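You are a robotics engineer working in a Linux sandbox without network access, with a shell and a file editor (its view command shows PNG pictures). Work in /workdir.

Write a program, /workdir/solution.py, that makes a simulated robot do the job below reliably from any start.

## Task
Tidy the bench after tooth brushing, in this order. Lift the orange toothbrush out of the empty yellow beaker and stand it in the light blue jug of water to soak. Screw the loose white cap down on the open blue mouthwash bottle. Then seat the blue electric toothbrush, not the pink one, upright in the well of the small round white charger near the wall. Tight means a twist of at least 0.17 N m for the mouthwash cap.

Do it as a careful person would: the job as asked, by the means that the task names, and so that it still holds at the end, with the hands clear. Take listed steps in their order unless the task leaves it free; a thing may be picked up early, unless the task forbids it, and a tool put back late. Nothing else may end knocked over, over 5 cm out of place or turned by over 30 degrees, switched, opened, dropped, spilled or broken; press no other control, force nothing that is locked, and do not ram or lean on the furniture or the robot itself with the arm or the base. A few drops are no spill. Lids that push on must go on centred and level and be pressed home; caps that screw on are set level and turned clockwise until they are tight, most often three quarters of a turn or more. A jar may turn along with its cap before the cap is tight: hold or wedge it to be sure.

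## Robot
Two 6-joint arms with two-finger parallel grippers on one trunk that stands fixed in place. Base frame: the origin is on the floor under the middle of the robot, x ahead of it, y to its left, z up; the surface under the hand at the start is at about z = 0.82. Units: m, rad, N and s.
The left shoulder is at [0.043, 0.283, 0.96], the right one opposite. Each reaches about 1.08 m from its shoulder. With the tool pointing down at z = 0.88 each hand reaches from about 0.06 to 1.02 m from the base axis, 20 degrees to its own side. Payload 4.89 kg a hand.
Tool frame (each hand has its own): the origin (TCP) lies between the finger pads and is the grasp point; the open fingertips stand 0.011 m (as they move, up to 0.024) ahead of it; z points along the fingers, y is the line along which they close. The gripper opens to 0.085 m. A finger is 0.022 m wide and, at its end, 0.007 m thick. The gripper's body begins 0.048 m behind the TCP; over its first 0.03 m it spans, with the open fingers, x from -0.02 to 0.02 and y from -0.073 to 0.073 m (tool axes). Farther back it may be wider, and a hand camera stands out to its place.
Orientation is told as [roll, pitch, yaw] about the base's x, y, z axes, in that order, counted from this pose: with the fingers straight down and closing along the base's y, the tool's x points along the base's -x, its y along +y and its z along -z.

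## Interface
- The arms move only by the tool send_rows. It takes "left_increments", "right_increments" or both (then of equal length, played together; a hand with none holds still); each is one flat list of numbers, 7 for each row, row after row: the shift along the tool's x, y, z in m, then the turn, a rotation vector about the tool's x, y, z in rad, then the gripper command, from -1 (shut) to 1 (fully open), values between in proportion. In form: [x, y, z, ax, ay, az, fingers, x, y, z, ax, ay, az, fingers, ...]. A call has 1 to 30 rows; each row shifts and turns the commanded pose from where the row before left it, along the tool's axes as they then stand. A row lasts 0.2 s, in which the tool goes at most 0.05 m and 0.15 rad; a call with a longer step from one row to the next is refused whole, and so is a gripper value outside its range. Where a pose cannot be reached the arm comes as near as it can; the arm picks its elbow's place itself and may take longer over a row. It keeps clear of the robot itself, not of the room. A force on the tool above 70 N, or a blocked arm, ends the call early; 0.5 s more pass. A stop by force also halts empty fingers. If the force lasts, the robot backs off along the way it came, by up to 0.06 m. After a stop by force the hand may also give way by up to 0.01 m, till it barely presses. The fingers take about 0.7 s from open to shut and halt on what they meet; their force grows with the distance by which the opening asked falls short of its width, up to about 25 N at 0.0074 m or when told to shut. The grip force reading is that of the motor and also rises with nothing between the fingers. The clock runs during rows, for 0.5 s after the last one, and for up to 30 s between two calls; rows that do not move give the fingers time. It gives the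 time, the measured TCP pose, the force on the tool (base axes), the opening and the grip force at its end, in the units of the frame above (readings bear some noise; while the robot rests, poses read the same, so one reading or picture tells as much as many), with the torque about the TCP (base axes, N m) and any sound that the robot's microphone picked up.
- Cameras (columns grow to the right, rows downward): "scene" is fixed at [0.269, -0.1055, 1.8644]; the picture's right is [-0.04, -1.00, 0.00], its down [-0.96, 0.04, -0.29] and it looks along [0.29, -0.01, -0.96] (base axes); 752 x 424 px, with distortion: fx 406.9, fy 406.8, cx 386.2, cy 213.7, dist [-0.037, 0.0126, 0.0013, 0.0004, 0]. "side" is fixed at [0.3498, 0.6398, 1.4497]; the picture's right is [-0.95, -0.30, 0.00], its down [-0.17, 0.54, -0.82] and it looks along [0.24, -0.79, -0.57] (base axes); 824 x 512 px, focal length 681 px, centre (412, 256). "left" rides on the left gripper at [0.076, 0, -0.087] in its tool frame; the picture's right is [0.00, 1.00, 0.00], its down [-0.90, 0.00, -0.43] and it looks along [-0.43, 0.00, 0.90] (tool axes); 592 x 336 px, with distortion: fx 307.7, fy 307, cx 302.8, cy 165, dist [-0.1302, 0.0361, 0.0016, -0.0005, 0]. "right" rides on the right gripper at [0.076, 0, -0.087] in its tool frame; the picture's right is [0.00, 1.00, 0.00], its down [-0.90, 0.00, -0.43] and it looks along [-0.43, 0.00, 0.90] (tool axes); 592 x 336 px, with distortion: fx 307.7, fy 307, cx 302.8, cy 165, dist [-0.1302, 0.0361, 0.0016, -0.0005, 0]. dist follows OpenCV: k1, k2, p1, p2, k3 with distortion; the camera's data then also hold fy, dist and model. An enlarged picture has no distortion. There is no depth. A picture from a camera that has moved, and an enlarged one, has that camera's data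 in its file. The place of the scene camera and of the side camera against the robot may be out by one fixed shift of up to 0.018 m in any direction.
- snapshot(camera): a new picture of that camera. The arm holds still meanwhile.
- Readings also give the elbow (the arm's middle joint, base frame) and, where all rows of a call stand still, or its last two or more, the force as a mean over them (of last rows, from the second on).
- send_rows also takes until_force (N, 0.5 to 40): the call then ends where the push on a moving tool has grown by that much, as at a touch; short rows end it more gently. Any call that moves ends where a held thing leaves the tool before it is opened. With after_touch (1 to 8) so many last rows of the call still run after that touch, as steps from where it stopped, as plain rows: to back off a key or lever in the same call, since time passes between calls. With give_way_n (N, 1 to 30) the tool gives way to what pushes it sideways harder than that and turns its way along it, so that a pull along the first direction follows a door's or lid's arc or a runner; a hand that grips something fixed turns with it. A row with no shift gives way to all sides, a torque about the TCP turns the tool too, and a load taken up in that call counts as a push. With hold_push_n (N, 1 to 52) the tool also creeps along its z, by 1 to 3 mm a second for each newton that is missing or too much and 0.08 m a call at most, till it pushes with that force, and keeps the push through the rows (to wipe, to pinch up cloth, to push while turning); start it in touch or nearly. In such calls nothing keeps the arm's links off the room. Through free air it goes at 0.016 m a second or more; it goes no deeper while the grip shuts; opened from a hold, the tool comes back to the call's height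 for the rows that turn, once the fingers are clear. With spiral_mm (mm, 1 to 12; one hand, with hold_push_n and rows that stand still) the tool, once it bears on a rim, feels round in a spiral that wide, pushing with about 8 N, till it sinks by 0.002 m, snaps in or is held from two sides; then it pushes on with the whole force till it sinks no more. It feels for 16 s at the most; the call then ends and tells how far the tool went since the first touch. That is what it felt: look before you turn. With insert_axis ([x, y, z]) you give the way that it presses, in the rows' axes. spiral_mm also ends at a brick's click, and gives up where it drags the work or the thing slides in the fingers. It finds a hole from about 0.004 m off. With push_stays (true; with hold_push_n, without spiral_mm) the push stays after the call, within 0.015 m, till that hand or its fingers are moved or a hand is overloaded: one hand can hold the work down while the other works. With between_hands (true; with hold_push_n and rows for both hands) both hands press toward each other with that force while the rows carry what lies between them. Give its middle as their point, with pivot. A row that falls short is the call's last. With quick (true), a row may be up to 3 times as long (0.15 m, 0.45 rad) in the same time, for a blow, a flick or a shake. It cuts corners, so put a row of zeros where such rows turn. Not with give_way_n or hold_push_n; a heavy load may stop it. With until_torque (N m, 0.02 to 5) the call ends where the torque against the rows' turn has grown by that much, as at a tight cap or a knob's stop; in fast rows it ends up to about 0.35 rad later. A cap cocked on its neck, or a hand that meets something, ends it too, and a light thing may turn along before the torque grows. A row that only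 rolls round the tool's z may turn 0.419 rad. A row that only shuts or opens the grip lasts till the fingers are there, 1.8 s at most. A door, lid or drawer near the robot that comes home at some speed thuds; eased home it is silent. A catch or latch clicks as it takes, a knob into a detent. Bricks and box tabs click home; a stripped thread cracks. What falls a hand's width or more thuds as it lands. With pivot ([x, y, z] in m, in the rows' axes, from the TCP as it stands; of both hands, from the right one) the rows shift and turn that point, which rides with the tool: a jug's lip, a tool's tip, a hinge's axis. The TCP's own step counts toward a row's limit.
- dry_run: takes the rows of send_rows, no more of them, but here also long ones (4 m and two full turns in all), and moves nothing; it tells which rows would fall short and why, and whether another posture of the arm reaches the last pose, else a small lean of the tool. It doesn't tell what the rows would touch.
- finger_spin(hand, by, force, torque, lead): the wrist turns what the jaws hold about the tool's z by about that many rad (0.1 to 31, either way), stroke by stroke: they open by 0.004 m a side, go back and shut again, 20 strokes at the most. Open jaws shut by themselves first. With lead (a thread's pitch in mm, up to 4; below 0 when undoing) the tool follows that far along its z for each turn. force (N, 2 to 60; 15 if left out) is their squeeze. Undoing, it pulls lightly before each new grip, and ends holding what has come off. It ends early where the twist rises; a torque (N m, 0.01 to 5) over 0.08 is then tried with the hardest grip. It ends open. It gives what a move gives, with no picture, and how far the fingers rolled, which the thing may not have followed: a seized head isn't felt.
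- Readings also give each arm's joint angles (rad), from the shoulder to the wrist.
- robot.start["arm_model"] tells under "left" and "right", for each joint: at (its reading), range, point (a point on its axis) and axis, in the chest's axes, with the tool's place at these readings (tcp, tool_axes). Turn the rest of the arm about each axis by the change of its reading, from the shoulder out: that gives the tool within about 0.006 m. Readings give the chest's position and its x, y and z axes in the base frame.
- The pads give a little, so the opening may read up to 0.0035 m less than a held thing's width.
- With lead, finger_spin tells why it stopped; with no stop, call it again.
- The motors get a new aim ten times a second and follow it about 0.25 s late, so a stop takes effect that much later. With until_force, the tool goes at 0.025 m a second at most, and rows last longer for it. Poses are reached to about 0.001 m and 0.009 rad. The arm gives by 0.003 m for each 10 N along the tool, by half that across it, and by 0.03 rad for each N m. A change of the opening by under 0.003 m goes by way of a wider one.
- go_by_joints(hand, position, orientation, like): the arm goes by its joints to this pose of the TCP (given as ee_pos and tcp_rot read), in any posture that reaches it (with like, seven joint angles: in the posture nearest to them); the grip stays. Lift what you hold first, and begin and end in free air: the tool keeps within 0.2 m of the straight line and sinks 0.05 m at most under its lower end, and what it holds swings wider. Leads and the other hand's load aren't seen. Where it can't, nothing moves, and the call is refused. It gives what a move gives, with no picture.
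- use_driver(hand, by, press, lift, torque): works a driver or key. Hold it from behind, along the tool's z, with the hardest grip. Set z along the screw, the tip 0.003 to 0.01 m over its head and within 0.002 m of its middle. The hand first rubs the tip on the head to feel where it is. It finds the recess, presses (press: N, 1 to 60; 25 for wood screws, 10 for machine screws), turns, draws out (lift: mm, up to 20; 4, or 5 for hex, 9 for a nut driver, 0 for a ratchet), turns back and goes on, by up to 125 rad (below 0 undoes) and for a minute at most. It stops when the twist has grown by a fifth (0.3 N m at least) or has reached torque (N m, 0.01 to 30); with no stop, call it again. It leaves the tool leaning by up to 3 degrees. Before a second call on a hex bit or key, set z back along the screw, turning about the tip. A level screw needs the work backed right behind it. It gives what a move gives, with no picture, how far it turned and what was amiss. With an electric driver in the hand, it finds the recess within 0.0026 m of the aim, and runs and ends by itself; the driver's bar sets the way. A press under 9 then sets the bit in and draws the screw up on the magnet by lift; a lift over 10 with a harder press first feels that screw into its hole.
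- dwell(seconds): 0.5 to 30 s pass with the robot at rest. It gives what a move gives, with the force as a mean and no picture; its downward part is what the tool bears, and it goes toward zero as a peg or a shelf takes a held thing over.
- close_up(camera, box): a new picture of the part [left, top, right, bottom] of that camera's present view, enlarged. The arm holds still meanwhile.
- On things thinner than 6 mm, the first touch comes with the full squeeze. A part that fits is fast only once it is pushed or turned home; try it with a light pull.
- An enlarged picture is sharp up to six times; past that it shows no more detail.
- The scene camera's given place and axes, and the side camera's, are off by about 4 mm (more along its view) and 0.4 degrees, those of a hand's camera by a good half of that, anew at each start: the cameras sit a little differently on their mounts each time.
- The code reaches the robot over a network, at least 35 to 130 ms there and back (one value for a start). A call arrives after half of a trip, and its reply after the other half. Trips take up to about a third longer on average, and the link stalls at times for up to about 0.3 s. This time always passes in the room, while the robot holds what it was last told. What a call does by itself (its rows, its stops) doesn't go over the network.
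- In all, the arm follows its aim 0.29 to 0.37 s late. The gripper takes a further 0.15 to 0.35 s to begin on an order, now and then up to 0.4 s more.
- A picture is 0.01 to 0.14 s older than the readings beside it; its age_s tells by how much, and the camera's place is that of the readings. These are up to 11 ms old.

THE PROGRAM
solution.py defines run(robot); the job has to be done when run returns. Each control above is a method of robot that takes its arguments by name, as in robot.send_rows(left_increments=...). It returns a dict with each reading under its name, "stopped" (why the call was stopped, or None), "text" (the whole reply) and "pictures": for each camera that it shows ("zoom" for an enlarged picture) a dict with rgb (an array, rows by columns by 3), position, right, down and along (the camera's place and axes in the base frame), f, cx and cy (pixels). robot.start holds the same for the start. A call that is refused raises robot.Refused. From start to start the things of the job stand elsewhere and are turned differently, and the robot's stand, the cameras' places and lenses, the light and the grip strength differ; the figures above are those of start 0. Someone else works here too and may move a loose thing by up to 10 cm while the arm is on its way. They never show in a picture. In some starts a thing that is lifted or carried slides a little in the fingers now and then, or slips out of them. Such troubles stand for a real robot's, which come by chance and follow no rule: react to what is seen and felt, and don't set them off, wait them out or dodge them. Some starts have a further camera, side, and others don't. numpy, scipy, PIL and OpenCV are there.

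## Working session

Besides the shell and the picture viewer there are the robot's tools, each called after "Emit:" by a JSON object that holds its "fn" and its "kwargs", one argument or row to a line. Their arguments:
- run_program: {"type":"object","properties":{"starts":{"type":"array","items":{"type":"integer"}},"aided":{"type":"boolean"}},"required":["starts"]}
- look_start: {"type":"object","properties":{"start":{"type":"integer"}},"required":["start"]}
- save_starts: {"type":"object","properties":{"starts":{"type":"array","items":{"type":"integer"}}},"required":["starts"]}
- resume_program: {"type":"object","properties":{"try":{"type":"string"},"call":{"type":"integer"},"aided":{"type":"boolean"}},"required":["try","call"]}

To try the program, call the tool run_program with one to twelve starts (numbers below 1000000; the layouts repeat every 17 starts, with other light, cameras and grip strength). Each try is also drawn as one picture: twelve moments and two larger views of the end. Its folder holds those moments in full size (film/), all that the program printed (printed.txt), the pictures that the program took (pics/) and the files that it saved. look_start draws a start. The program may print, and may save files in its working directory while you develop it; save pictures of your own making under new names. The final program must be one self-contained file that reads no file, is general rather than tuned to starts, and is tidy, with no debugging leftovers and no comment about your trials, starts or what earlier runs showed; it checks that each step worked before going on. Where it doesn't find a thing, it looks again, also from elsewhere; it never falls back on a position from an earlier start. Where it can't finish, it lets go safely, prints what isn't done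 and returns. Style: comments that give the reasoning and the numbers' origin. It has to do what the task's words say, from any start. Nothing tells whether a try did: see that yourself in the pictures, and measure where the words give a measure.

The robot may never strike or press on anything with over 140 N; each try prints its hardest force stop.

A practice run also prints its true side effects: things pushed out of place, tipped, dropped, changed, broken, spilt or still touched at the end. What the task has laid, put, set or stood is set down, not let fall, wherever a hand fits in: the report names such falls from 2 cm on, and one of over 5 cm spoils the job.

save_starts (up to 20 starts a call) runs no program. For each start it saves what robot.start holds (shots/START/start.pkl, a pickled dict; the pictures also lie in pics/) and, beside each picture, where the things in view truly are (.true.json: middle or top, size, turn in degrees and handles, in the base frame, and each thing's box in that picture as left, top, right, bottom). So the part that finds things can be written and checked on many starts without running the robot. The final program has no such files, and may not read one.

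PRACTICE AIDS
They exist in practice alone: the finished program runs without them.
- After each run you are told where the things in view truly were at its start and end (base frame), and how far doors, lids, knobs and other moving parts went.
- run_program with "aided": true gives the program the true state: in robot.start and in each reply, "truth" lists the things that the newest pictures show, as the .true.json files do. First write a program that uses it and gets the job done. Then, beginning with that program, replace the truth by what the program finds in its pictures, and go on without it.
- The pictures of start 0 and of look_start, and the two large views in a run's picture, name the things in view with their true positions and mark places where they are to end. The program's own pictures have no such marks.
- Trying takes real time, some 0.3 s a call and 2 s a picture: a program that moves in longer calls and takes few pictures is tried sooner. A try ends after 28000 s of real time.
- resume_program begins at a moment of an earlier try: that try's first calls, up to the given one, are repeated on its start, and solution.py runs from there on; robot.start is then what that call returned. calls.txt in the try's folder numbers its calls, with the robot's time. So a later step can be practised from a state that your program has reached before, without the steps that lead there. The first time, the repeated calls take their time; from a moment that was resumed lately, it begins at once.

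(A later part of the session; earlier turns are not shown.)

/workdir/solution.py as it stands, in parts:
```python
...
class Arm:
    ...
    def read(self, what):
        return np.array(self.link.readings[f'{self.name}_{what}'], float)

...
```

Emit:
{"fn": "run_program", "kwargs": {
  "starts": [714,715,716,717,718,719,720,721,722,723,724,725]
}}

```text
start 714: the program ran to its end; ended at 514 s after 353 calls; force stops 0; side effects: none; picture: runs/048_start714/film.png
truly, at the start (base frame, m): toothbrush middle [0.45, -0.072, 0.918], turned -90.0 degrees; mouthwash bottle middle [0.536, 0.096, 0.874], turned -167.0 degrees; electric toothbrush middle [0.72, 0.2, 0.941], turned -90.0 degrees; toothbrush charger well top [0.823, 0.167, 0.834], turned -73.0 degrees; mouthwash cap middle [0.605, 0.22, 0.982], turned -90.0 degrees; hand soap pump middle [0.604, 0.1, 0.975], slid to -0.0 (shut 0.0, open 0.012); mouthwash bottle middle [0.605, 0.22, 0.904], turned -90.0 degrees; toothbrush key middle [0.703, 0.2, 0.92], slid to -0.0 (shut 0.0, open 0.003); toothbrush key middle [0.703, 0.135, 0.92], slid to -0.0 (shut 0.0, open 0.003); beaker middle [0.45, -0.07, 0.865], turned -90.0 degrees; wax pot middle [0.64, -0.222, 0.864], turned -110.0 degrees; water jug middle [0.439, -0.427, 0.895], turned -67.0 degrees; nail polish cap middle [0.6, -0.05, 0.858], turned -90.0 degrees; lipstick cap middle [0.59, -0.42, 0.871], turned -90.0 degrees; hand soap bottle middle [0.615, 0.1, 0.886], turned -90.0 degrees; makeup sponge middle [0.605, -0.35, 0.834]
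truly, at the end (base frame, m): toothbrush middle [0.441, -0.409, 0.909], turned -128.0 degrees; mouthwash bottle middle [0.535, 0.096, 0.874], turned -167.0 degrees; electric toothbrush middle [0.825, 0.166, 0.955], turned -56.0 degrees; toothbrush charger well top [0.823, 0.167, 0.834], turned -73.0 degrees; water jug middle [0.439, -0.427, 0.895], turned -67.0 degrees; towel tongs middle [0.572, -0.605, 0.828], turned -90.0 degrees; folded glasses middle [0.6, 0.57, 0.841], turned -85.0 degrees; lipstick cap middle [0.59, -0.42, 0.871], turned -90.0 degrees; sprung arm of the tongs middle [0.598, -0.62, 0.828], turned to 12.0 degrees (shut 0.0, open 12.0)
truly, parts that move: hand soap pump slides from 0 (shut) to 12 (open) mm: -0 at the start, -0 to -0 on the way, -0 at the end; toothbrush key slides from 0 (shut) to 3 (open) mm: -0 at the start, -0 to -0 on the way, -0 at the end; wax warmer dial turns from 0 (shut) to 180 (open) degrees: 0 at the start, 0 to 0 on the way, 0 at the end; sprung arm of the tongs turns from 0 (shut) to 12 (open) degrees: 12 at the start, 12 to 12 on the way, 12 at the end; sun cream flip lid turns from 0 (shut) to 150 (open) degrees: -0 at the start, -0 to -0 on the way, -0 at the end; baby oil flip cap turns from 0 (shut) to 150 (open) degrees: -0 at the start, -0 to -0 on the way, -0 at the end; hand cream flip lid turns from 0 (shut) to 150 (open) degrees: -0 at the start, -0 to -0 on the way, -0 at the end; nail lamp key slides from 0 (shut) to 3 (open) mm: -0 at the start, -0 to -0 on the way, -0 at the end
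The cap is tight: it bore a twist of 0.28 N m.
The bench is tidy.

start 715: the program ran to its end; ended at 481 s after 341 calls; force stops 0; side effects: none; picture: runs/048_start715/film.png
truly, at the start (base frame, m): toothbrush middle [0.45, -0.122, 0.918], turned -90.0 degrees; mouthwash bottle middle [0.337, 0.166, 0.874], turned -31.0 degrees; electric toothbrush middle [0.72, 0.15, 0.941], turned -90.0 degrees; toothbrush charger well top [0.841, 0.112, 0.834], turned -84.0 degrees; mouthwash cap middle [0.605, 0.17, 0.982], turned -90.0 degrees; mouthwash bottle middle [0.605, 0.17, 0.904], turned -90.0 degrees; hand soap pump middle [0.604, 0.05, 0.975], slid to -0.0 (shut 0.0, open 0.012); toothbrush key middle [0.703, 0.15, 0.92], slid to -0.0 (shut 0.0, open 0.003); toothbrush key middle [0.703, 0.085, 0.92], slid to -0.0 (shut 0.0, open 0.003); hand soap bottle middle [0.615, 0.05, 0.886], turned -90.0 degrees; wax pot middle [0.64, -0.272, 0.864], turned -110.0 degrees; lipstick cap middle [0.59, -0.47, 0.871], turned -90.0 degrees; makeup sponge middle [0.605, -0.4, 0.834]; nail polish cap middle [0.6, -0.1, 0.858], turned -90.0 degrees; electric toothbrush middle [0.72, 0.085, 0.941], turned -90.0 degrees; beaker middle [0.45, -0.12, 0.865], turned -90.0 degrees
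truly, at the end (base frame, m): toothbrush middle [0.351, -0.484, 0.909], turned 8.0 degrees; mouthwash bottle middle [0.337, 0.166, 0.874], turned -31.0 degrees; electric toothbrush middle [0.841, 0.112, 0.955], turned -57.0 degrees; toothbrush charger well top [0.841, 0.112, 0.834], turned -84.0 degrees; water jug middle [0.355, -0.471, 0.895], turned 101.0 degrees; lipstick cap middle [0.59, -0.47, 0.871], turned -90.0 degrees; towel tongs middle [0.572, -0.655, 0.828], turned -90.0 degrees; folded glasses middle [0.6, 0.52, 0.841], turned -85.0 degrees; lipstick middle [0.59, -0.47, 0.853], turned -90.0 degrees
truly, parts that move: hand soap pump slides from 0 (shut) to 12 (open) mm: -0 at the start, -0 to -0 on the way, -0 at the end; toothbrush key slides from 0 (shut) to 3 (open) mm: -0 at the start, -0 to -0 on the way, -0 at the end; wax warmer dial turns from 0 (shut) to 180 (open) degrees: 0 at the start, 0 to 0 on the way, 0 at the end; makeup mirror head turns from 0 (shut) to 35 (open) degrees: -0 at the start, -0 to -0 on the way, -0 at the end; nail lamp key slides from 0 (shut) to 3 (open) mm: -0 at the start, -0 to -0 on the way, -0 at the end; steamer nozzle turns from 0 (shut) to 45 (open) degrees: -0 at the start, -0 to -0 on the way, -0 at the end; straightener arm turns from -9 (shut) to 0 (open) degrees: -9 at the start, -9 to -9 on the way, -9 at the end; UV start key slides from 0 (shut) to 3 (open) mm: -0 at the start, -0 to -0 on the way, -0 at the end
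The cap is tight: it bore a twist of 0.26 N m.
The bench is tidy.

start 716: the program ran to its end; ended at 1089 s after 868 calls; force stops 0; side effects: none; picture: runs/048_start716/film.png
truly, at the start (base frame, m): toothbrush middle [0.5, -0.022, 0.918], turned -90.0 degrees; mouthwash bottle middle [0.594, 0.359, 0.874], turned 55.0 degrees; electric toothbrush middle [0.77, 0.25, 0.941], turned -90.0 degrees; toothbrush charger well top [0.899, 0.222, 0.834], turned -71.0 degrees; beaker middle [0.5, -0.02, 0.865], turned -90.0 degrees; water jug middle [0.382, -0.09, 0.895], turned 109.0 degrees; nail polish cap middle [0.65, 0.0, 0.858], turned -90.0 degrees; mouthwash cap middle [0.655, 0.27, 0.982], turned -90.0 degrees; hand soap pump middle [0.654, 0.15, 0.975], slid to -0.0 (shut 0.0, open 0.012); wax pot middle [0.69, -0.172, 0.864], turned -110.0 degrees; nail polish bottle middle [0.65, 0.0, 0.837], turned -90.0 degrees; gel nail tip middle [0.74, 0.017, 0.849], turned -90.0 degrees; makeup sponge middle [0.655, -0.3, 0.834]; gel nail tip middle [0.74, 0.036, 0.849], turned -90.0 degrees; lipstick cap middle [0.64, -0.37, 0.871], turned -90.0 degrees; gel nail tip middle [0.74, 0.055, 0.849], turned -90.0 degrees
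truly, at the end (base frame, m): toothbrush middle [0.395, -0.102, 0.909], turned -133.0 degrees; jug top [0.387, -0.105, 0.824], turned 109.0 degrees; mouthwash bottle middle [0.595, 0.358, 0.874], turned 55.0 degrees; electric toothbrush middle [0.899, 0.219, 0.955], turned -40.0 degrees; toothbrush charger well top [0.9, 0.222, 0.834], turned -72.0 degrees; mouthwash cap middle [0.595, 0.358, 0.923], turned 9.0 degrees
truly, parts that move: hand soap pump slides from 0 (shut) to 12 (open) mm: -0 at the start, -0 to -0 on the way, -0 at the end; toothbrush key slides from 0 (shut) to 3 (open) mm: -0 at the start, -0 to -0 on the way, -0 at the end; nail lamp key slides from 0 (shut) to 3 (open) mm: -0 at the start, -0 to -0 on the way, -0 at the end; hand cream flip lid turns from 0 (shut) to 150 (open) degrees: -0 at the start, -0 to -0 on the way, -0 at the end; makeup mirror head turns from 0 (shut) to 35 (open) degrees: -0 at the start, -0 to -0 on the way, -0 at the end; wax warmer dial turns from 0 (shut) to 180 (open) degrees: 0 at the start, 0 to 0 on the way, 0 at the end; straightener arm turns from -9 (shut) to 0 (open) degrees: -9 at the start, -9 to -9 on the way, -9 at the end; sprung arm of the tongs turns from 0 (shut) to 12 (open) degrees: 12 at the start, 12 to 12 on the way, 12 at the end
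The cap is tight: it bore a twist of 0.29 N m.
Trouble in seating the electric toothbrush in its charger: the left arm did not arrive: what it holds has slid in the fingers.
Trouble in seating the electric toothbrush in its charger: the left arm did not arrive: what it holds has slid in the fingers.
Trouble in seating the electric toothbrush in its charger: the left arm did not arrive: what it holds has slid in the fingers.
The bench is tidy.

start 717: the program ran to its end; ended at 460 s after 336 calls; force stops 0; side effects: none; picture: runs/048_start717/film.png
truly, at the start (base frame, m): toothbrush middle [0.4, -0.072, 0.918], turned -90.0 degrees; jug top [0.39, -0.376, 0.824], turned 165.0 degrees; mouthwash bottle middle [0.254, 0.132, 0.874], turned 116.0 degrees; electric toothbrush middle [0.67, 0.2, 0.941], turned -90.0 degrees; toothbrush charger well top [0.87, 0.169, 0.834], turned -85.0 degrees; nail polish cap middle [0.55, -0.05, 0.858], turned -90.0 degrees; mouthwash cap middle [0.555, 0.22, 0.982], turned -90.0 degrees; steamer nozzle middle [0.861, 0.305, 1.056], turned to -0.0 degrees (shut 0.0, open 45.0); wax pot middle [0.59, -0.222, 0.864], turned -110.0 degrees; nail polish bottle middle [0.55, -0.05, 0.837], turned -90.0 degrees; UV start key middle [0.742, 0.455, 0.865], slid to -0.0 (shut 0.0, open 0.003); beaker middle [0.4, -0.07, 0.865], turned -90.0 degrees; toothbrush key middle [0.653, 0.2, 0.92], slid to -0.0 (shut 0.0, open 0.003); hand soap pump middle [0.554, 0.1, 0.975], slid to -0.0 (shut 0.0, open 0.012); gel nail tip middle [0.64, -0.033, 0.849], turned -90.0 degrees; gel nail tip middle [0.64, -0.014, 0.849], turned -90.0 degrees
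truly, at the end (base frame, m): toothbrush middle [0.383, -0.381, 0.909], turned 12.0 degrees; jug top [0.39, -0.376, 0.824], turned 165.0 degrees; mouthwash bottle middle [0.255, 0.132, 0.874], turned 116.0 degrees; electric toothbrush middle [0.871, 0.168, 0.955], turned -5.0 degrees; toothbrush charger well top [0.87, 0.169, 0.834], turned -85.0 degrees; water jug middle [0.375, -0.372, 0.895], turned 165.0 degrees; towel tongs middle [0.522, -0.605, 0.828], turned -90.0 degrees; lipstick cap middle [0.54, -0.42, 0.871], turned -90.0 degrees; sprung arm of the tongs middle [0.548, -0.62, 0.828], turned to 12.0 degrees (shut 0.0, open 12.0); lipstick middle [0.54, -0.42, 0.853], turned -90.0 degrees
truly, parts that move: steamer nozzle turns from 0 (shut) to 45 (open) degrees: -0 at the start, -0 to -0 on the way, -0 at the end; UV start key slides from 0 (shut) to 3 (open) mm: -0 at the start, -0 to -0 on the way, -0 at the end; toothbrush key slides from 0 (shut) to 3 (open) mm: -0 at the start, -0 to -0 on the way, -0 at the end; hand soap pump slides from 0 (shut) to 12 (open) mm: -0 at the start, -0 to -0 on the way, -0 at the end; wax warmer dial turns from 0 (shut) to 180 (open) degrees: 0 at the start, 0 to 0 on the way, 0 at the end; nail lamp key slides from 0 (shut) to 3 (open) mm: -0 at the start, -0 to -0 on the way, -0 at the end; sprung arm of the tongs turns from 0 (shut) to 12 (open) degrees: 12 at the start, 12 to 12 on the way, 12 at the end; sun cream flip lid turns from 0 (shut) to 150 (open) degrees: -0 at the start, -0 to -0 on the way, -0 at the end
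The cap is tight: it bore a twist of 0.26 N m.
The bench is tidy.

start 718: the program ran to its end; ended at 479 s after 339 calls; force stops 0; side effects: none; picture: runs/048_start718/film.png
truly, at the start (base frame, m): toothbrush middle [0.5, -0.122, 0.918], turned -90.0 degrees; mouthwash bottle middle [0.511, 0.353, 0.874], turned -131.0 degrees; electric toothbrush middle [0.77, 0.15, 0.941], turned -90.0 degrees; toothbrush charger well top [0.859, 0.125, 0.834], turned -67.0 degrees; mouthwash cap middle [0.655, 0.17, 0.982], turned -90.0 degrees; folded glasses middle [0.65, 0.52, 0.841], turned -85.0 degrees; nail polish cap middle [0.65, -0.1, 0.858], turned -90.0 degrees; beaker middle [0.5, -0.12, 0.865], turned -90.0 degrees; wax pot middle [0.69, -0.272, 0.864], turned -110.0 degrees; comb middle [0.765, 0.41, 0.822], turned -82.0 degrees; mouthwash bottle middle [0.655, 0.17, 0.904], turned -90.0 degrees; UV start key middle [0.842, 0.405, 0.865], slid to -0.0 (shut 0.0, open 0.003); hand soap pump middle [0.654, 0.05, 0.975], slid to -0.0 (shut 0.0, open 0.012); nail polish bottle middle [0.65, -0.1, 0.837], turned -90.0 degrees; toothbrush key middle [0.753, 0.15, 0.92], slid to -0.0 (shut 0.0, open 0.003); jade bangle middle [0.755, 0.54, 0.825], turned -90.0 degrees
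truly, at the end (base frame, m): toothbrush middle [0.419, -0.441, 0.909], turned -119.0 degrees; mouthwash bottle middle [0.511, 0.353, 0.874], turned -131.0 degrees; electric toothbrush middle [0.86, 0.124, 0.955], turned -58.0 degrees; toothbrush charger well top [0.859, 0.125, 0.834], turned -67.0 degrees; water jug middle [0.422, -0.459, 0.895], turned -55.0 degrees; mouthwash cap middle [0.511, 0.353, 0.923], turned 18.0 degrees
truly, parts that move: UV start key slides from 0 (shut) to 3 (open) mm: -0 at the start, -0 to -0 on the way, -0 at the end; hand soap pump slides from 0 (shut) to 12 (open) mm: -0 at the start, -0 to -0 on the way, -0 at the end; toothbrush key slides from 0 (shut) to 3 (open) mm: -0 at the start, -0 to -0 on the way, -0 at the end; wax warmer dial turns from 0 (shut) to 180 (open) degrees: 0 at the start, 0 to 0 on the way, 0 at the end; hand cream flip lid turns from 0 (shut) to 150 (open) degrees: -0 at the start, -0 to -0 on the way, -0 at the end; sun cream flip lid turns from 0 (shut) to 150 (open) degrees: -0 at the start, -0 to -0 on the way, -0 at the end; hand cream flip lid turns from 0 (shut) to 150 (open) degrees: -0 at the start, -0 to -0 on the way, -0 at the end; baby oil flip cap turns from 0 (shut) to 150 (open) degrees: -0 at the start, -0 to -0 on the way, -0 at the end
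The cap is tight: it bore a twist of 0.29 N m.
The bench is tidy.

start 719: the program ran to its end; ended at 499 s after 363 calls; force stops 0; side effects: none; picture: runs/048_start719/film.png
truly, at the start (base frame, m): toothbrush middle [0.5, -0.072, 0.918], turned -90.0 degrees; mouthwash bottle middle [0.648, 0.367, 0.874], turned 0.0 degrees; electric toothbrush middle [0.77, 0.2, 0.941], turned -90.0 degrees; toothbrush charger well top [0.905, 0.176, 0.834], turned 143.0 degrees; mouthwash cap middle [0.655, 0.22, 0.982], turned -90.0 degrees; hand soap pump middle [0.654, 0.1, 0.975], slid to -0.0 (shut 0.0, open 0.012); mouthwash bottle middle [0.655, 0.22, 0.904], turned -90.0 degrees; toothbrush key middle [0.753, 0.2, 0.92], slid to -0.0 (shut 0.0, open 0.003); beaker middle [0.5, -0.07, 0.865], turned -90.0 degrees; hand soap bottle middle [0.665, 0.1, 0.886], turned -90.0 degrees; mouthwash cap middle [0.47, 0.08, 0.829], turned -90.0 degrees; toothbrush key middle [0.753, 0.135, 0.92], slid to -0.0 (shut 0.0, open 0.003); nail polish cap middle [0.65, -0.05, 0.858], turned -90.0 degrees; wax pot middle [0.69, -0.222, 0.864], turned -110.0 degrees; water jug middle [0.496, -0.413, 0.895], turned 170.0 degrees; electric toothbrush middle [0.77, 0.135, 0.941], turned -90.0 degrees
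truly, at the end (base frame, m): toothbrush middle [0.519, -0.413, 0.908], turned -136.0 degrees; mouthwash bottle middle [0.649, 0.366, 0.874], turned 2.0 degrees; electric toothbrush middle [0.904, 0.177, 0.955], turned -31.0 degrees; toothbrush charger well top [0.905, 0.176, 0.834], turned 143.0 degrees; water jug middle [0.496, -0.413, 0.895], turned 170.0 degrees
truly, parts that move: hand soap pump slides from 0 (shut) to 12 (open) mm: -0 at the start, -0 to -0 on the way, -0 at the end; toothbrush key slides from 0 (shut) to 3 (open) mm: -0 at the start, -0 to -0 on the way, -0 at the end; wax warmer dial turns from 0 (shut) to 180 (open) degrees: 0 at the start, 0 to 0 on the way, 0 at the end; sun cream flip lid turns from 0 (shut) to 150 (open) degrees: -0 at the start, -0 to -0 on the way, -0 at the end; hand cream flip lid turns from 0 (shut) to 150 (open) degrees: -0 at the start, -0 to -0 on the way, -0 at the end; nail lamp key slides from 0 (shut) to 3 (open) mm: -0 at the start, -0 to -0 on the way, -0 at the end; makeup mirror head turns from 0 (shut) to 35 (open) degrees: -0 at the start, -0 to -0 on the way, -0 at the end; straightener arm turns from -9 (shut) to 0 (open) degrees: -9 at the start, -9 to -9 on the way, -9 at the end
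The cap is tight: it bore a twist of 0.28 N m.
The bench is tidy.

start 720: the program ran to its end; ended at 518 s after 409 calls; force stops 0; side effects: none; picture: runs/048_start720/film.png
truly, at the start (base frame, m): toothbrush middle [0.45, -0.072, 0.918], turned -90.0 degrees; mouthwash bottle middle [0.461, 0.37, 0.874], turned 112.0 degrees; electric toothbrush middle [0.72, 0.2, 0.941], turned -90.0 degrees; toothbrush charger well top [0.976, 0.135, 0.837], turned 34.0 degrees; mouthwash cap middle [0.605, 0.22, 0.982], turned -90.0 degrees; hand soap pump middle [0.604, 0.1, 0.975], slid to -0.0 (shut 0.0, open 0.012); mouthwash bottle middle [0.605, 0.22, 0.904], turned -90.0 degrees; nail polish cap middle [0.6, -0.05, 0.858], turned -90.0 degrees; beaker middle [0.45, -0.07, 0.865], turned -90.0 degrees; wax pot middle [0.64, -0.222, 0.864], turned -110.0 degrees; toothbrush key middle [0.703, 0.2, 0.92], slid to -0.0 (shut 0.0, open 0.003); nail polish bottle middle [0.6, -0.05, 0.837], turned -90.0 degrees; toothbrush key middle [0.703, 0.135, 0.92], slid to -0.0 (shut 0.0, open 0.003); makeup sponge middle [0.605, -0.35, 0.834]; hand soap bottle middle [0.615, 0.1, 0.886], turned -90.0 degrees; lipstick cap middle [0.59, -0.42, 0.871], turned -90.0 degrees
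truly, at the end (base frame, m): toothbrush middle [0.452, -0.488, 0.909], turned -140.0 degrees; mouthwash bottle middle [0.462, 0.367, 0.874], turned 112.0 degrees; electric toothbrush middle [0.97, 0.122, 0.959], turned 53.0 degrees; toothbrush charger well top [0.977, 0.133, 0.838], turned 30.0 degrees; water jug middle [0.458, -0.482, 0.895], turned 30.0 degrees; mouthwash cap middle [0.462, 0.367, 0.923], turned 9.0 degrees; towel tongs middle [0.572, -0.605, 0.828], turned -90.0 degrees; folded glasses middle [0.6, 0.57, 0.841], turned -85.0 degrees; lipstick cap middle [0.59, -0.42, 0.871], turned -90.0 degrees; sprung arm of the tongs middle [0.599, -0.62, 0.828], turned to 12.0 degrees (shut 0.0, open 12.0)
truly, parts that move: hand soap pump slides from 0 (shut) to 12 (open) mm: -0 at the start, -0 to -0 on the way, -0 at the end; toothbrush key slides from 0 (shut) to 3 (open) mm: -0 at the start, -0 to -0 on the way, -0 at the end; wax warmer dial turns from 0 (shut) to 180 (open) degrees: 0 at the start, 0 to 0 on the way, 0 at the end; sprung arm of the tongs turns from 0 (shut) to 12 (open) degrees: 12 at the start, 12 to 12 on the way, 12 at the end; baby oil flip cap turns from 0 (shut) to 150 (open) degrees: -0 at the start, -0 to -0 on the way, -0 at the end; nail lamp key slides from 0 (shut) to 3 (open) mm: -0 at the start, -0 to -0 on the way, -0 at the end; makeup mirror head turns from 0 (shut) to 35 (open) degrees: -0 at the start, -0 to -0 on the way, -0 at the end; straightener arm turns from -9 (shut) to 0 (open) degrees: -9 at the start, -9 to -9 on the way, -9 at the end
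The cap is tight: it bore a twist of 0.24 N m.
The bench is tidy.

start 721: the program ran to its end; ended at 489 s after 364 calls; force stops 0; side effects: none; picture: runs/048_start721/film.png
truly, at the start (base frame, m): toothbrush middle [0.5, -0.072, 0.918], turned -90.0 degrees; mouthwash bottle middle [0.574, 0.277, 0.874], turned 30.0 degrees; electric toothbrush middle [0.77, 0.2, 0.941], turned -90.0 degrees; toothbrush charger well top [1.026, 0.136, 0.834], turned 101.0 degrees; mouthwash cap middle [0.655, 0.22, 0.982], turned -90.0 degrees; mouthwash bottle middle [0.655, 0.22, 0.904], turned -90.0 degrees; hand soap pump middle [0.654, 0.1, 0.975], slid to -0.0 (shut 0.0, open 0.012); wax pot middle [0.69, -0.222, 0.864], turned -110.0 degrees; beaker middle [0.5, -0.07, 0.865], turned -90.0 degrees; nail polish cap middle [0.65, -0.05, 0.858], turned -90.0 degrees; lipstick cap middle [0.64, -0.42, 0.871], turned -90.0 degrees; makeup sponge middle [0.655, -0.35, 0.834]; toothbrush key middle [0.753, 0.2, 0.92], slid to -0.0 (shut 0.0, open 0.003); nail polish bottle middle [0.65, -0.05, 0.837], turned -90.0 degrees; water jug middle [0.467, -0.452, 0.895], turned 149.0 degrees; lipstick middle [0.64, -0.42, 0.853], turned -90.0 degrees
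truly, at the end (base frame, m): toothbrush middle [0.486, -0.455, 0.909], turned -146.0 degrees; mouthwash bottle middle [0.574, 0.277, 0.874], turned 31.0 degrees; electric toothbrush middle [1.025, 0.135, 0.955], turned -3.0 degrees; toothbrush charger well top [1.026, 0.136, 0.834], turned 101.0 degrees; water jug middle [0.467, -0.452, 0.895], turned 149.0 degrees
truly, parts that move: hand soap pump slides from 0 (shut) to 12 (open) mm: -0 at the start, -0 to -0 on the way, -0 at the end; toothbrush key slides from 0 (shut) to 3 (open) mm: -0 at the start, -0 to -0 on the way, -0 at the end; wax warmer dial turns from 0 (shut) to 180 (open) degrees: 0 at the start, 0 to 0 on the way, 0 at the end; sun cream flip lid turns from 0 (shut) to 150 (open) degrees: -0 at the start, -0 to -0 on the way, -0 at the end; hand cream flip lid turns from 0 (shut) to 150 (open) degrees: -0 at the start, -0 to -0 on the way, -0 at the end; nail lamp key slides from 0 (shut) to 3 (open) mm: -0 at the start, -0 to -0 on the way, -0 at the end; makeup mirror head turns from 0 (shut) to 35 (open) degrees: -0 at the start, -0 to -0 on the way, -0 at the end; straightener arm turns from -9 (shut) to 0 (open) degrees: -9 at the start, -9 to -9 on the way, -9 at the end
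The cap is tight: it bore a twist of 0.26 N m.
The bench is tidy.

start 722: the program ran to its end; ended at 1187 s after 982 calls; force stops 0; side effects: none; picture: runs/048_start722/film.png
truly, at the start (base frame, m): toothbrush middle [0.45, -0.022, 0.918], turned -90.0 degrees; mouthwash bottle middle [0.358, 0.179, 0.874], turned 93.0 degrees; electric toothbrush middle [0.72, 0.25, 0.941], turned -90.0 degrees; toothbrush charger well top [0.85, 0.227, 0.834], turned 176.0 degrees; mouthwash cap middle [0.605, 0.27, 0.982], turned -90.0 degrees; mouthwash bottle middle [0.605, 0.27, 0.904], turned -90.0 degrees; hand soap pump middle [0.604, 0.15, 0.975], slid to -0.0 (shut 0.0, open 0.012); wax pot middle [0.64, -0.172, 0.864], turned -110.0 degrees; nail polish cap middle [0.6, 0.0, 0.858], turned -90.0 degrees; beaker middle [0.45, -0.02, 0.865], turned -90.0 degrees; toothbrush key middle [0.703, 0.25, 0.92], slid to -0.0 (shut 0.0, open 0.003); makeup sponge middle [0.605, -0.3, 0.834]; lipstick cap middle [0.59, -0.37, 0.871], turned -90.0 degrees; nail polish bottle middle [0.6, 0.0, 0.837], turned -90.0 degrees; toothbrush key middle [0.703, 0.185, 0.92], slid to -0.0 (shut 0.0, open 0.003); lipstick middle [0.59, -0.37, 0.853], turned -90.0 degrees
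truly, at the end (base frame, m): toothbrush middle [0.409, -0.443, 0.913], turned 83.0 degrees; mouthwash bottle middle [0.358, 0.179, 0.874], turned 93.0 degrees; electric toothbrush middle [0.85, 0.228, 0.955], turned -43.0 degrees; toothbrush charger well top [0.85, 0.227, 0.834], turned 176.0 degrees; water jug middle [0.402, -0.414, 0.895], turned 157.0 degrees; folded glasses middle [0.6, 0.62, 0.841], turned -85.0 degrees; towel tongs middle [0.572, -0.555, 0.828], turned -90.0 degrees; sprung arm of the tongs middle [0.598, -0.57, 0.828], turned to 12.0 degrees (shut 0.0, open 12.0)
truly, parts that move: hand soap pump slides from 0 (shut) to 12 (open) mm: -0 at the start, -0 to -0 on the way, -0 at the end; toothbrush key slides from 0 (shut) to 3 (open) mm: -0 at the start, -0 to -0 on the way, -0 at the end; wax warmer dial turns from 0 (shut) to 180 (open) degrees: 0 at the start, 0 to 0 on the way, 0 at the end; sprung arm of the tongs turns from 0 (shut) to 12 (open) degrees: 12 at the start, 12 to 12 on the way, 12 at the end; nail lamp key slides from 0 (shut) to 3 (open) mm: -0 at the start, -0 to -0 on the way, -0 at the end; sun cream flip lid turns from 0 (shut) to 150 (open) degrees: -0 at the start, -0 to -0 on the way, -0 at the end; hand cream flip lid turns from 0 (shut) to 150 (open) degrees: -0 at the start, -0 to -0 on the way, -0 at the end; hand cream flip lid turns from 0 (shut) to 150 (open) degrees: -0 at the start, -0 to -0 on the way, -0 at the end
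Trouble in standing the orange toothbrush in the jug: the right arm did not arrive: stopped in row 13 (right hand): the held thing left the tool; the commanded pose is now the measured one.
Trouble in standing the orange toothbrush in the jug: the fingers shut to 0.000 m, so they missed the orange toothbrush.
Trouble in standing the orange toothbrush in the jug: the right arm did not arrive: what it holds has slid in the fingers.
Could not rise: the right arm did not arrive: stopped in row 1 (right hand): the held thing left the tool; the commanded pose is now the measured one.
The cap is tight: it bore a twist of 0.30 N m.
Trouble in seating the electric toothbrush in its charger: the left arm did not arrive: what it holds has slid in the fingers.
The bench is tidy.

start 723: the program ran to its end; ended at 427 s after 329 calls; force stops 0; side effects: none; picture: runs/048_start723/film.png
truly, at the start (base frame, m): toothbrush middle [0.5, -0.072, 0.918], turned -90.0 degrees; jug top [0.477, -0.501, 0.824], turned -43.0 degrees; mouthwash bottle middle [0.46, 0.249, 0.874], turned 67.0 degrees; electric toothbrush middle [0.77, 0.2, 0.941], turned -90.0 degrees; toothbrush charger well top [0.925, 0.175, 0.834], turned -90.0 degrees; mouthwash cap middle [0.655, 0.22, 0.982], turned -90.0 degrees; beaker middle [0.5, -0.07, 0.865], turned -90.0 degrees; nail polish cap middle [0.65, -0.05, 0.858], turned -90.0 degrees; mouthwash bottle middle [0.655, 0.22, 0.904], turned -90.0 degrees; hand soap pump middle [0.654, 0.1, 0.975], slid to -0.0 (shut 0.0, open 0.012); nail polish bottle middle [0.65, -0.05, 0.837], turned -90.0 degrees; wax pot middle [0.69, -0.222, 0.864], turned -110.0 degrees; toothbrush key middle [0.753, 0.2, 0.92], slid to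 -0.0 (shut 0.0, open 0.003); gel nail tip middle [0.74, -0.033, 0.849], turned -90.0 degrees; makeup sponge middle [0.655, -0.35, 0.834]; gel nail tip middle [0.74, -0.014, 0.849], turned -90.0 degrees
truly, at the end (base frame, m): toothbrush middle [0.485, -0.5, 0.909], turned -140.0 degrees; mouthwash bottle middle [0.46, 0.249, 0.874], turned 67.0 degrees; electric toothbrush middle [0.926, 0.174, 0.955], turned -20.0 degrees; toothbrush charger well top [0.925, 0.175, 0.834], turned -90.0 degrees; water jug middle [0.489, -0.512, 0.895], turned -43.0 degrees
truly, parts that move: hand soap pump slides from 0 (shut) to 12 (open) mm: -0 at the start, -0 to -0 on the way, -0 at the end; toothbrush key slides from 0 (shut) to 3 (open) mm: -0 at the start, -0 to -0 on the way, -0 at the end; hand cream flip lid turns from 0 (shut) to 150 (open) degrees: -0 at the start, -0 to -0 on the way, -0 at the end; baby oil flip cap turns from 0 (shut) to 150 (open) degrees: -0 at the start, -0 to -0 on the way, -0 at the end; nail lamp key slides from 0 (shut) to 3 (open) mm: -0 at the start, -0 to -0 on the way, -0 at the end; makeup mirror head turns from 0 (shut) to 35 (open) degrees: -0 at the start, -0 to -0 on the way, -0 at the end; wax warmer dial turns from 0 (shut) to 180 (open) degrees: 0 at the start, 0 to 0 on the way, 0 at the end; straightener arm turns from -9 (shut) to 0 (open) degrees: -9 at the start, -9 to -9 on the way, -9 at the end
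The cap is tight: it bore a twist of 0.28 N m.
The bench is tidy.

start 724: the program ran to its end; ended at 479 s after 345 calls; force stops 0; side effects: none; picture: runs/048_start724/film.png
truly, at the start (base frame, m): toothbrush middle [0.45, -0.072, 0.918], turned -90.0 degrees; mouthwash bottle middle [0.35, 0.037, 0.874], turned 12.0 degrees; electric toothbrush middle [0.72, 0.2, 0.941], turned -90.0 degrees; toothbrush charger well top [0.812, 0.176, 0.834], turned -119.0 degrees; mouthwash cap middle [0.605, 0.22, 0.982], turned -90.0 degrees; mouthwash bottle middle [0.605, 0.22, 0.904], turned -90.0 degrees; toothbrush key middle [0.703, 0.2, 0.92], slid to -0.0 (shut 0.0, open 0.003); hand soap pump middle [0.604, 0.1, 0.975], slid to -0.0 (shut 0.0, open 0.012); toothbrush key middle [0.703, 0.135, 0.92], slid to -0.0 (shut 0.0, open 0.003); steamer nozzle middle [0.911, 0.305, 1.056], turned to -0.0 degrees (shut 0.0, open 45.0); electric toothbrush middle [0.72, 0.135, 0.941], turned -90.0 degrees; hand soap bottle middle [0.615, 0.1, 0.886], turned -90.0 degrees; water jug middle [0.428, -0.408, 0.895], turned 3.0 degrees; steamer switch middle [0.781, 0.31, 0.836], turned to -9.0 degrees (shut -9.0, open 9.0); comb middle [0.715, 0.46, 0.822], turned -82.0 degrees; beaker middle [0.45, -0.07, 0.865], turned -90.0 degrees
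truly, at the end (base frame, m): toothbrush middle [0.414, -0.403, 0.908], turned -123.0 degrees; mouthwash bottle middle [0.351, 0.037, 0.874], turned 12.0 degrees; electric toothbrush middle [0.813, 0.177, 0.955], turned -63.0 degrees; toothbrush charger well top [0.812, 0.176, 0.834], turned -119.0 degrees; water jug middle [0.428, -0.408, 0.895], turned 3.0 degrees; towel tongs middle [0.572, -0.605, 0.828], turned -90.0 degrees; folded glasses middle [0.6, 0.57, 0.841], turned -85.0 degrees; lipstick cap middle [0.59, -0.42, 0.871], turned -90.0 degrees; sprung arm of the tongs middle [0.598, -0.62, 0.828], turned to 12.0 degrees (shut 0.0, open 12.0)
truly, parts that move: toothbrush key slides from 0 (shut) to 3 (open) mm: -0 at the start, -0 to -0 on the way, -0 at the end; hand soap pump slides from 0 (shut) to 12 (open) mm: -0 at the start, -0 to -0 on the way, -0 at the end; steamer nozzle turns from 0 (shut) to 45 (open) degrees: -0 at the start, -0 to -0 on the way, -0 at the end; steamer switch turns from -9 (shut) to 9 (open) degrees: -9 at the start, -9 to -9 on the way, -9 at the end; wax warmer dial turns from 0 (shut) to 180 (open) degrees: 0 at the start, 0 to 0 on the way, 0 at the end; sprung arm of the tongs turns from 0 (shut) to 12 (open) degrees: 12 at the start, 12 to 12 on the way, 12 at the end; sun cream flip lid turns from 0 (shut) to 150 (open) degrees: -0 at the start, -0 to -0 on the way, -0 at the end; hand cream flip lid turns from 0 (shut) to 150 (open) degrees: -0 at the start, -0 to -0 on the way, -0 at the end
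The cap is tight: it bore a twist of 0.28 N m.
The bench is tidy.

start 725: the program ran to its end; ended at 462 s after 340 calls; force stops 0; side effects: none; picture: runs/048_start725/film.png
truly, at the start (base frame, m): toothbrush middle [0.45, -0.072, 0.918], turned -90.0 degrees; mouthwash bottle middle [0.602, 0.3, 0.874], turned -122.0 degrees; electric toothbrush middle [0.72, 0.2, 0.941], turned -90.0 degrees; toothbrush charger well top [0.875, 0.175, 0.834], turned -90.0 degrees; mouthwash cap middle [0.605, 0.22, 0.982], turned -90.0 degrees; mouthwash bottle middle [0.605, 0.22, 0.904], turned -90.0 degrees; toothbrush key middle [0.703, 0.2, 0.92], slid to -0.0 (shut 0.0, open 0.003); water jug middle [0.437, -0.281, 0.895], turned 177.0 degrees; hand soap pump middle [0.604, 0.1, 0.975], slid to -0.0 (shut 0.0, open 0.012); steamer nozzle middle [0.911, 0.305, 1.056], turned to -0.0 degrees (shut 0.0, open 45.0); nail polish cap middle [0.6, -0.05, 0.858], turned -90.0 degrees; beaker middle [0.45, -0.07, 0.865], turned -90.0 degrees; toothbrush key middle [0.703, 0.135, 0.92], slid to -0.0 (shut 0.0, open 0.003); wax pot middle [0.64, -0.222, 0.864], turned -110.0 degrees; nail polish bottle middle [0.6, -0.05, 0.837], turned -90.0 degrees; UV start key middle [0.792, 0.455, 0.865], slid to -0.0 (shut 0.0, open 0.003)
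truly, at the end (base frame, m): toothbrush middle [0.461, -0.279, 0.909], turned -139.0 degrees; mouthwash bottle middle [0.602, 0.299, 0.874], turned -122.0 degrees; electric toothbrush middle [0.875, 0.176, 0.955], turned -27.0 degrees; toothbrush charger well top [0.875, 0.175, 0.834], turned -90.0 degrees; folded glasses middle [0.6, 0.57, 0.841], turned -85.0 degrees; towel tongs middle [0.572, -0.605, 0.828], turned -90.0 degrees; lipstick cap middle [0.59, -0.42, 0.871], turned -90.0 degrees
truly, parts that move: toothbrush key slides from 0 (shut) to 3 (open) mm: -0 at the start, -0 to -0 on the way, -0 at the end; hand soap pump slides from 0 (shut) to 12 (open) mm: -0 at the start, -0 to -0 on the way, -0 at the end; steamer nozzle turns from 0 (shut) to 45 (open) degrees: -0 at the start, -0 to -0 on the way, -0 at the end; UV start key slides from 0 (shut) to 3 (open) mm: -0 at the start, -0 to -0 on the way, -0 at the end; wax warmer dial turns from 0 (shut) to 180 (open) degrees: 0 at the start, 0 to 0 on the way, 0 at the end; sprung arm of the tongs turns from 0 (shut) to 12 (open) degrees: 12 at the start, 12 to 12 on the way, 12 at the end; sun cream flip lid turns from 0 (shut) to 150 (open) degrees: -0 at the start, -0 to -0 on the way, -0 at the end; nail lamp key slides from 0 (shut) to 3 (open) mm: -0 at the start, -0 to -0 on the way, -0 at the end
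The cap is tight: it bore a twist of 0.28 N m.
The bench is tidy.
```

```bash
cd /workdir; cmp solution.py dev/final_v6.py && cmp solution.py runs/048_start725/solution.py && echo same; timeout 100 python3 tools/capview.py 048 714:0.535,0.096 715:0.337,0.166 717:0.255,0.132 719:0.649,0.366 721:0.574,0.277 722:0.358,0.179 723:0.46,0.249 724:0.351,0.037 725:0.602,0.299
```

```text
same
```

View /workdir/out/capview.png

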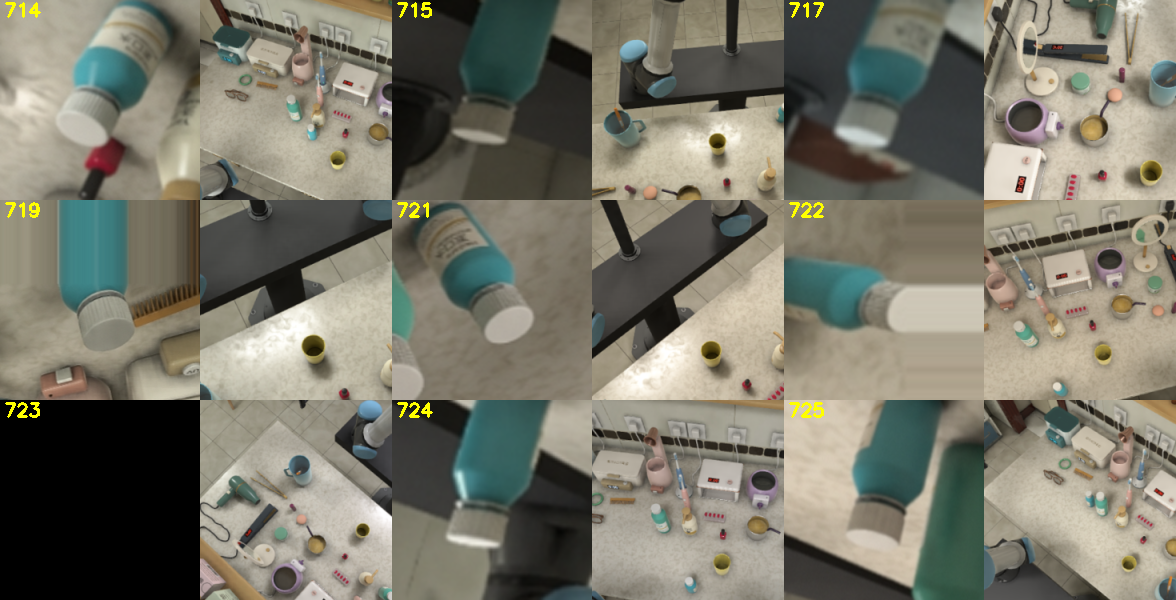

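View /workdir/runs/048_start722/film.png

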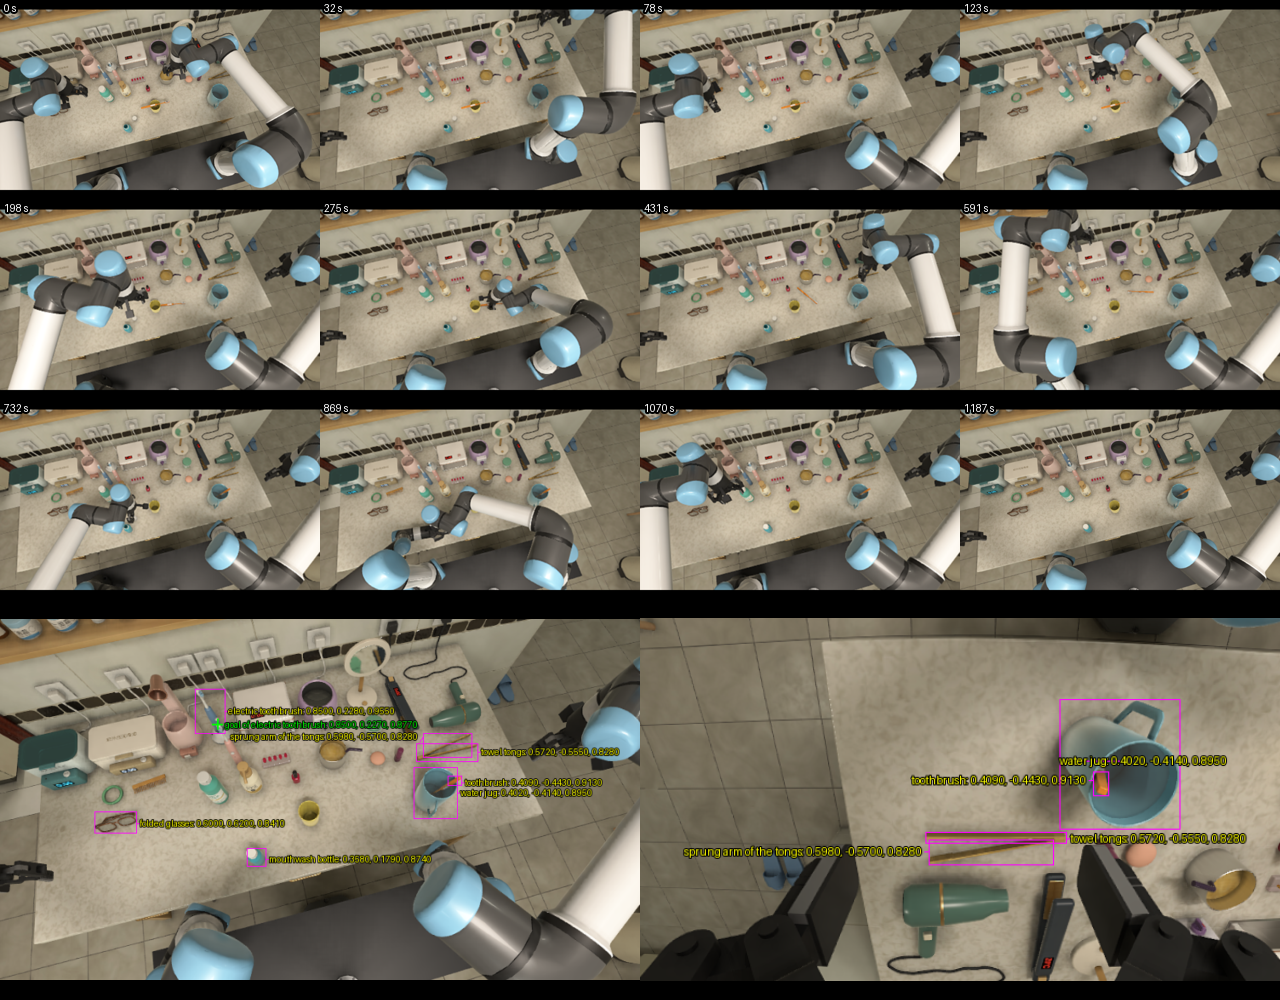

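View /workdir/runs/048_start723/film.png

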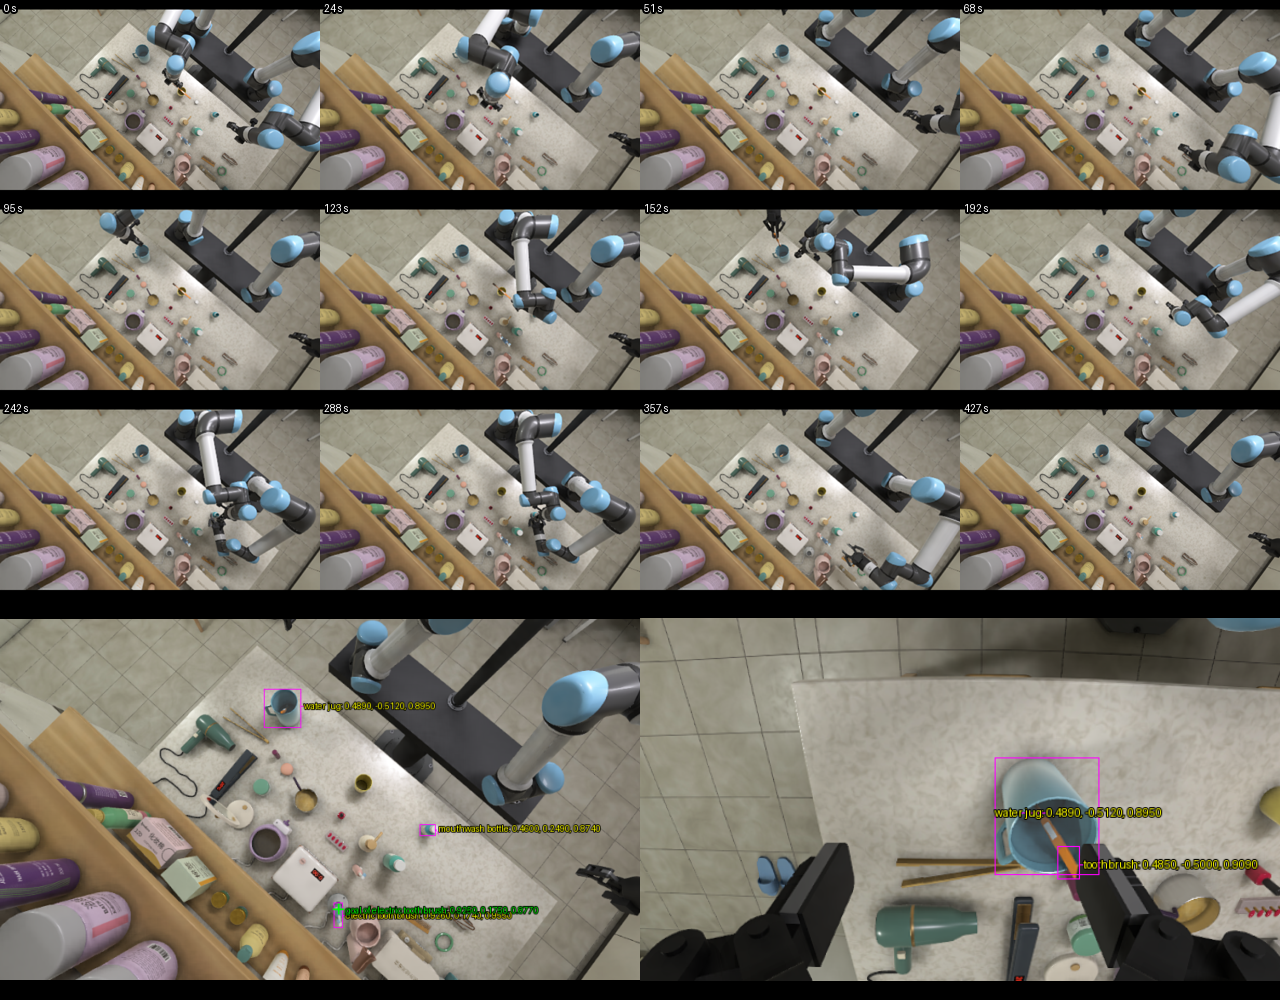

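```bash
cd /workdir && cmp solution.py dev/final_v6.py && echo identical; python3 -c "import ast;ast.parse(open('/workdir/solution.py').read());print('parses')"; wc -l solution.py; grep -nE "open\(|truth|pickle|imwrite|\.save\(" solution.py | head
```

```text
identical
parses
1949 solution.py
```

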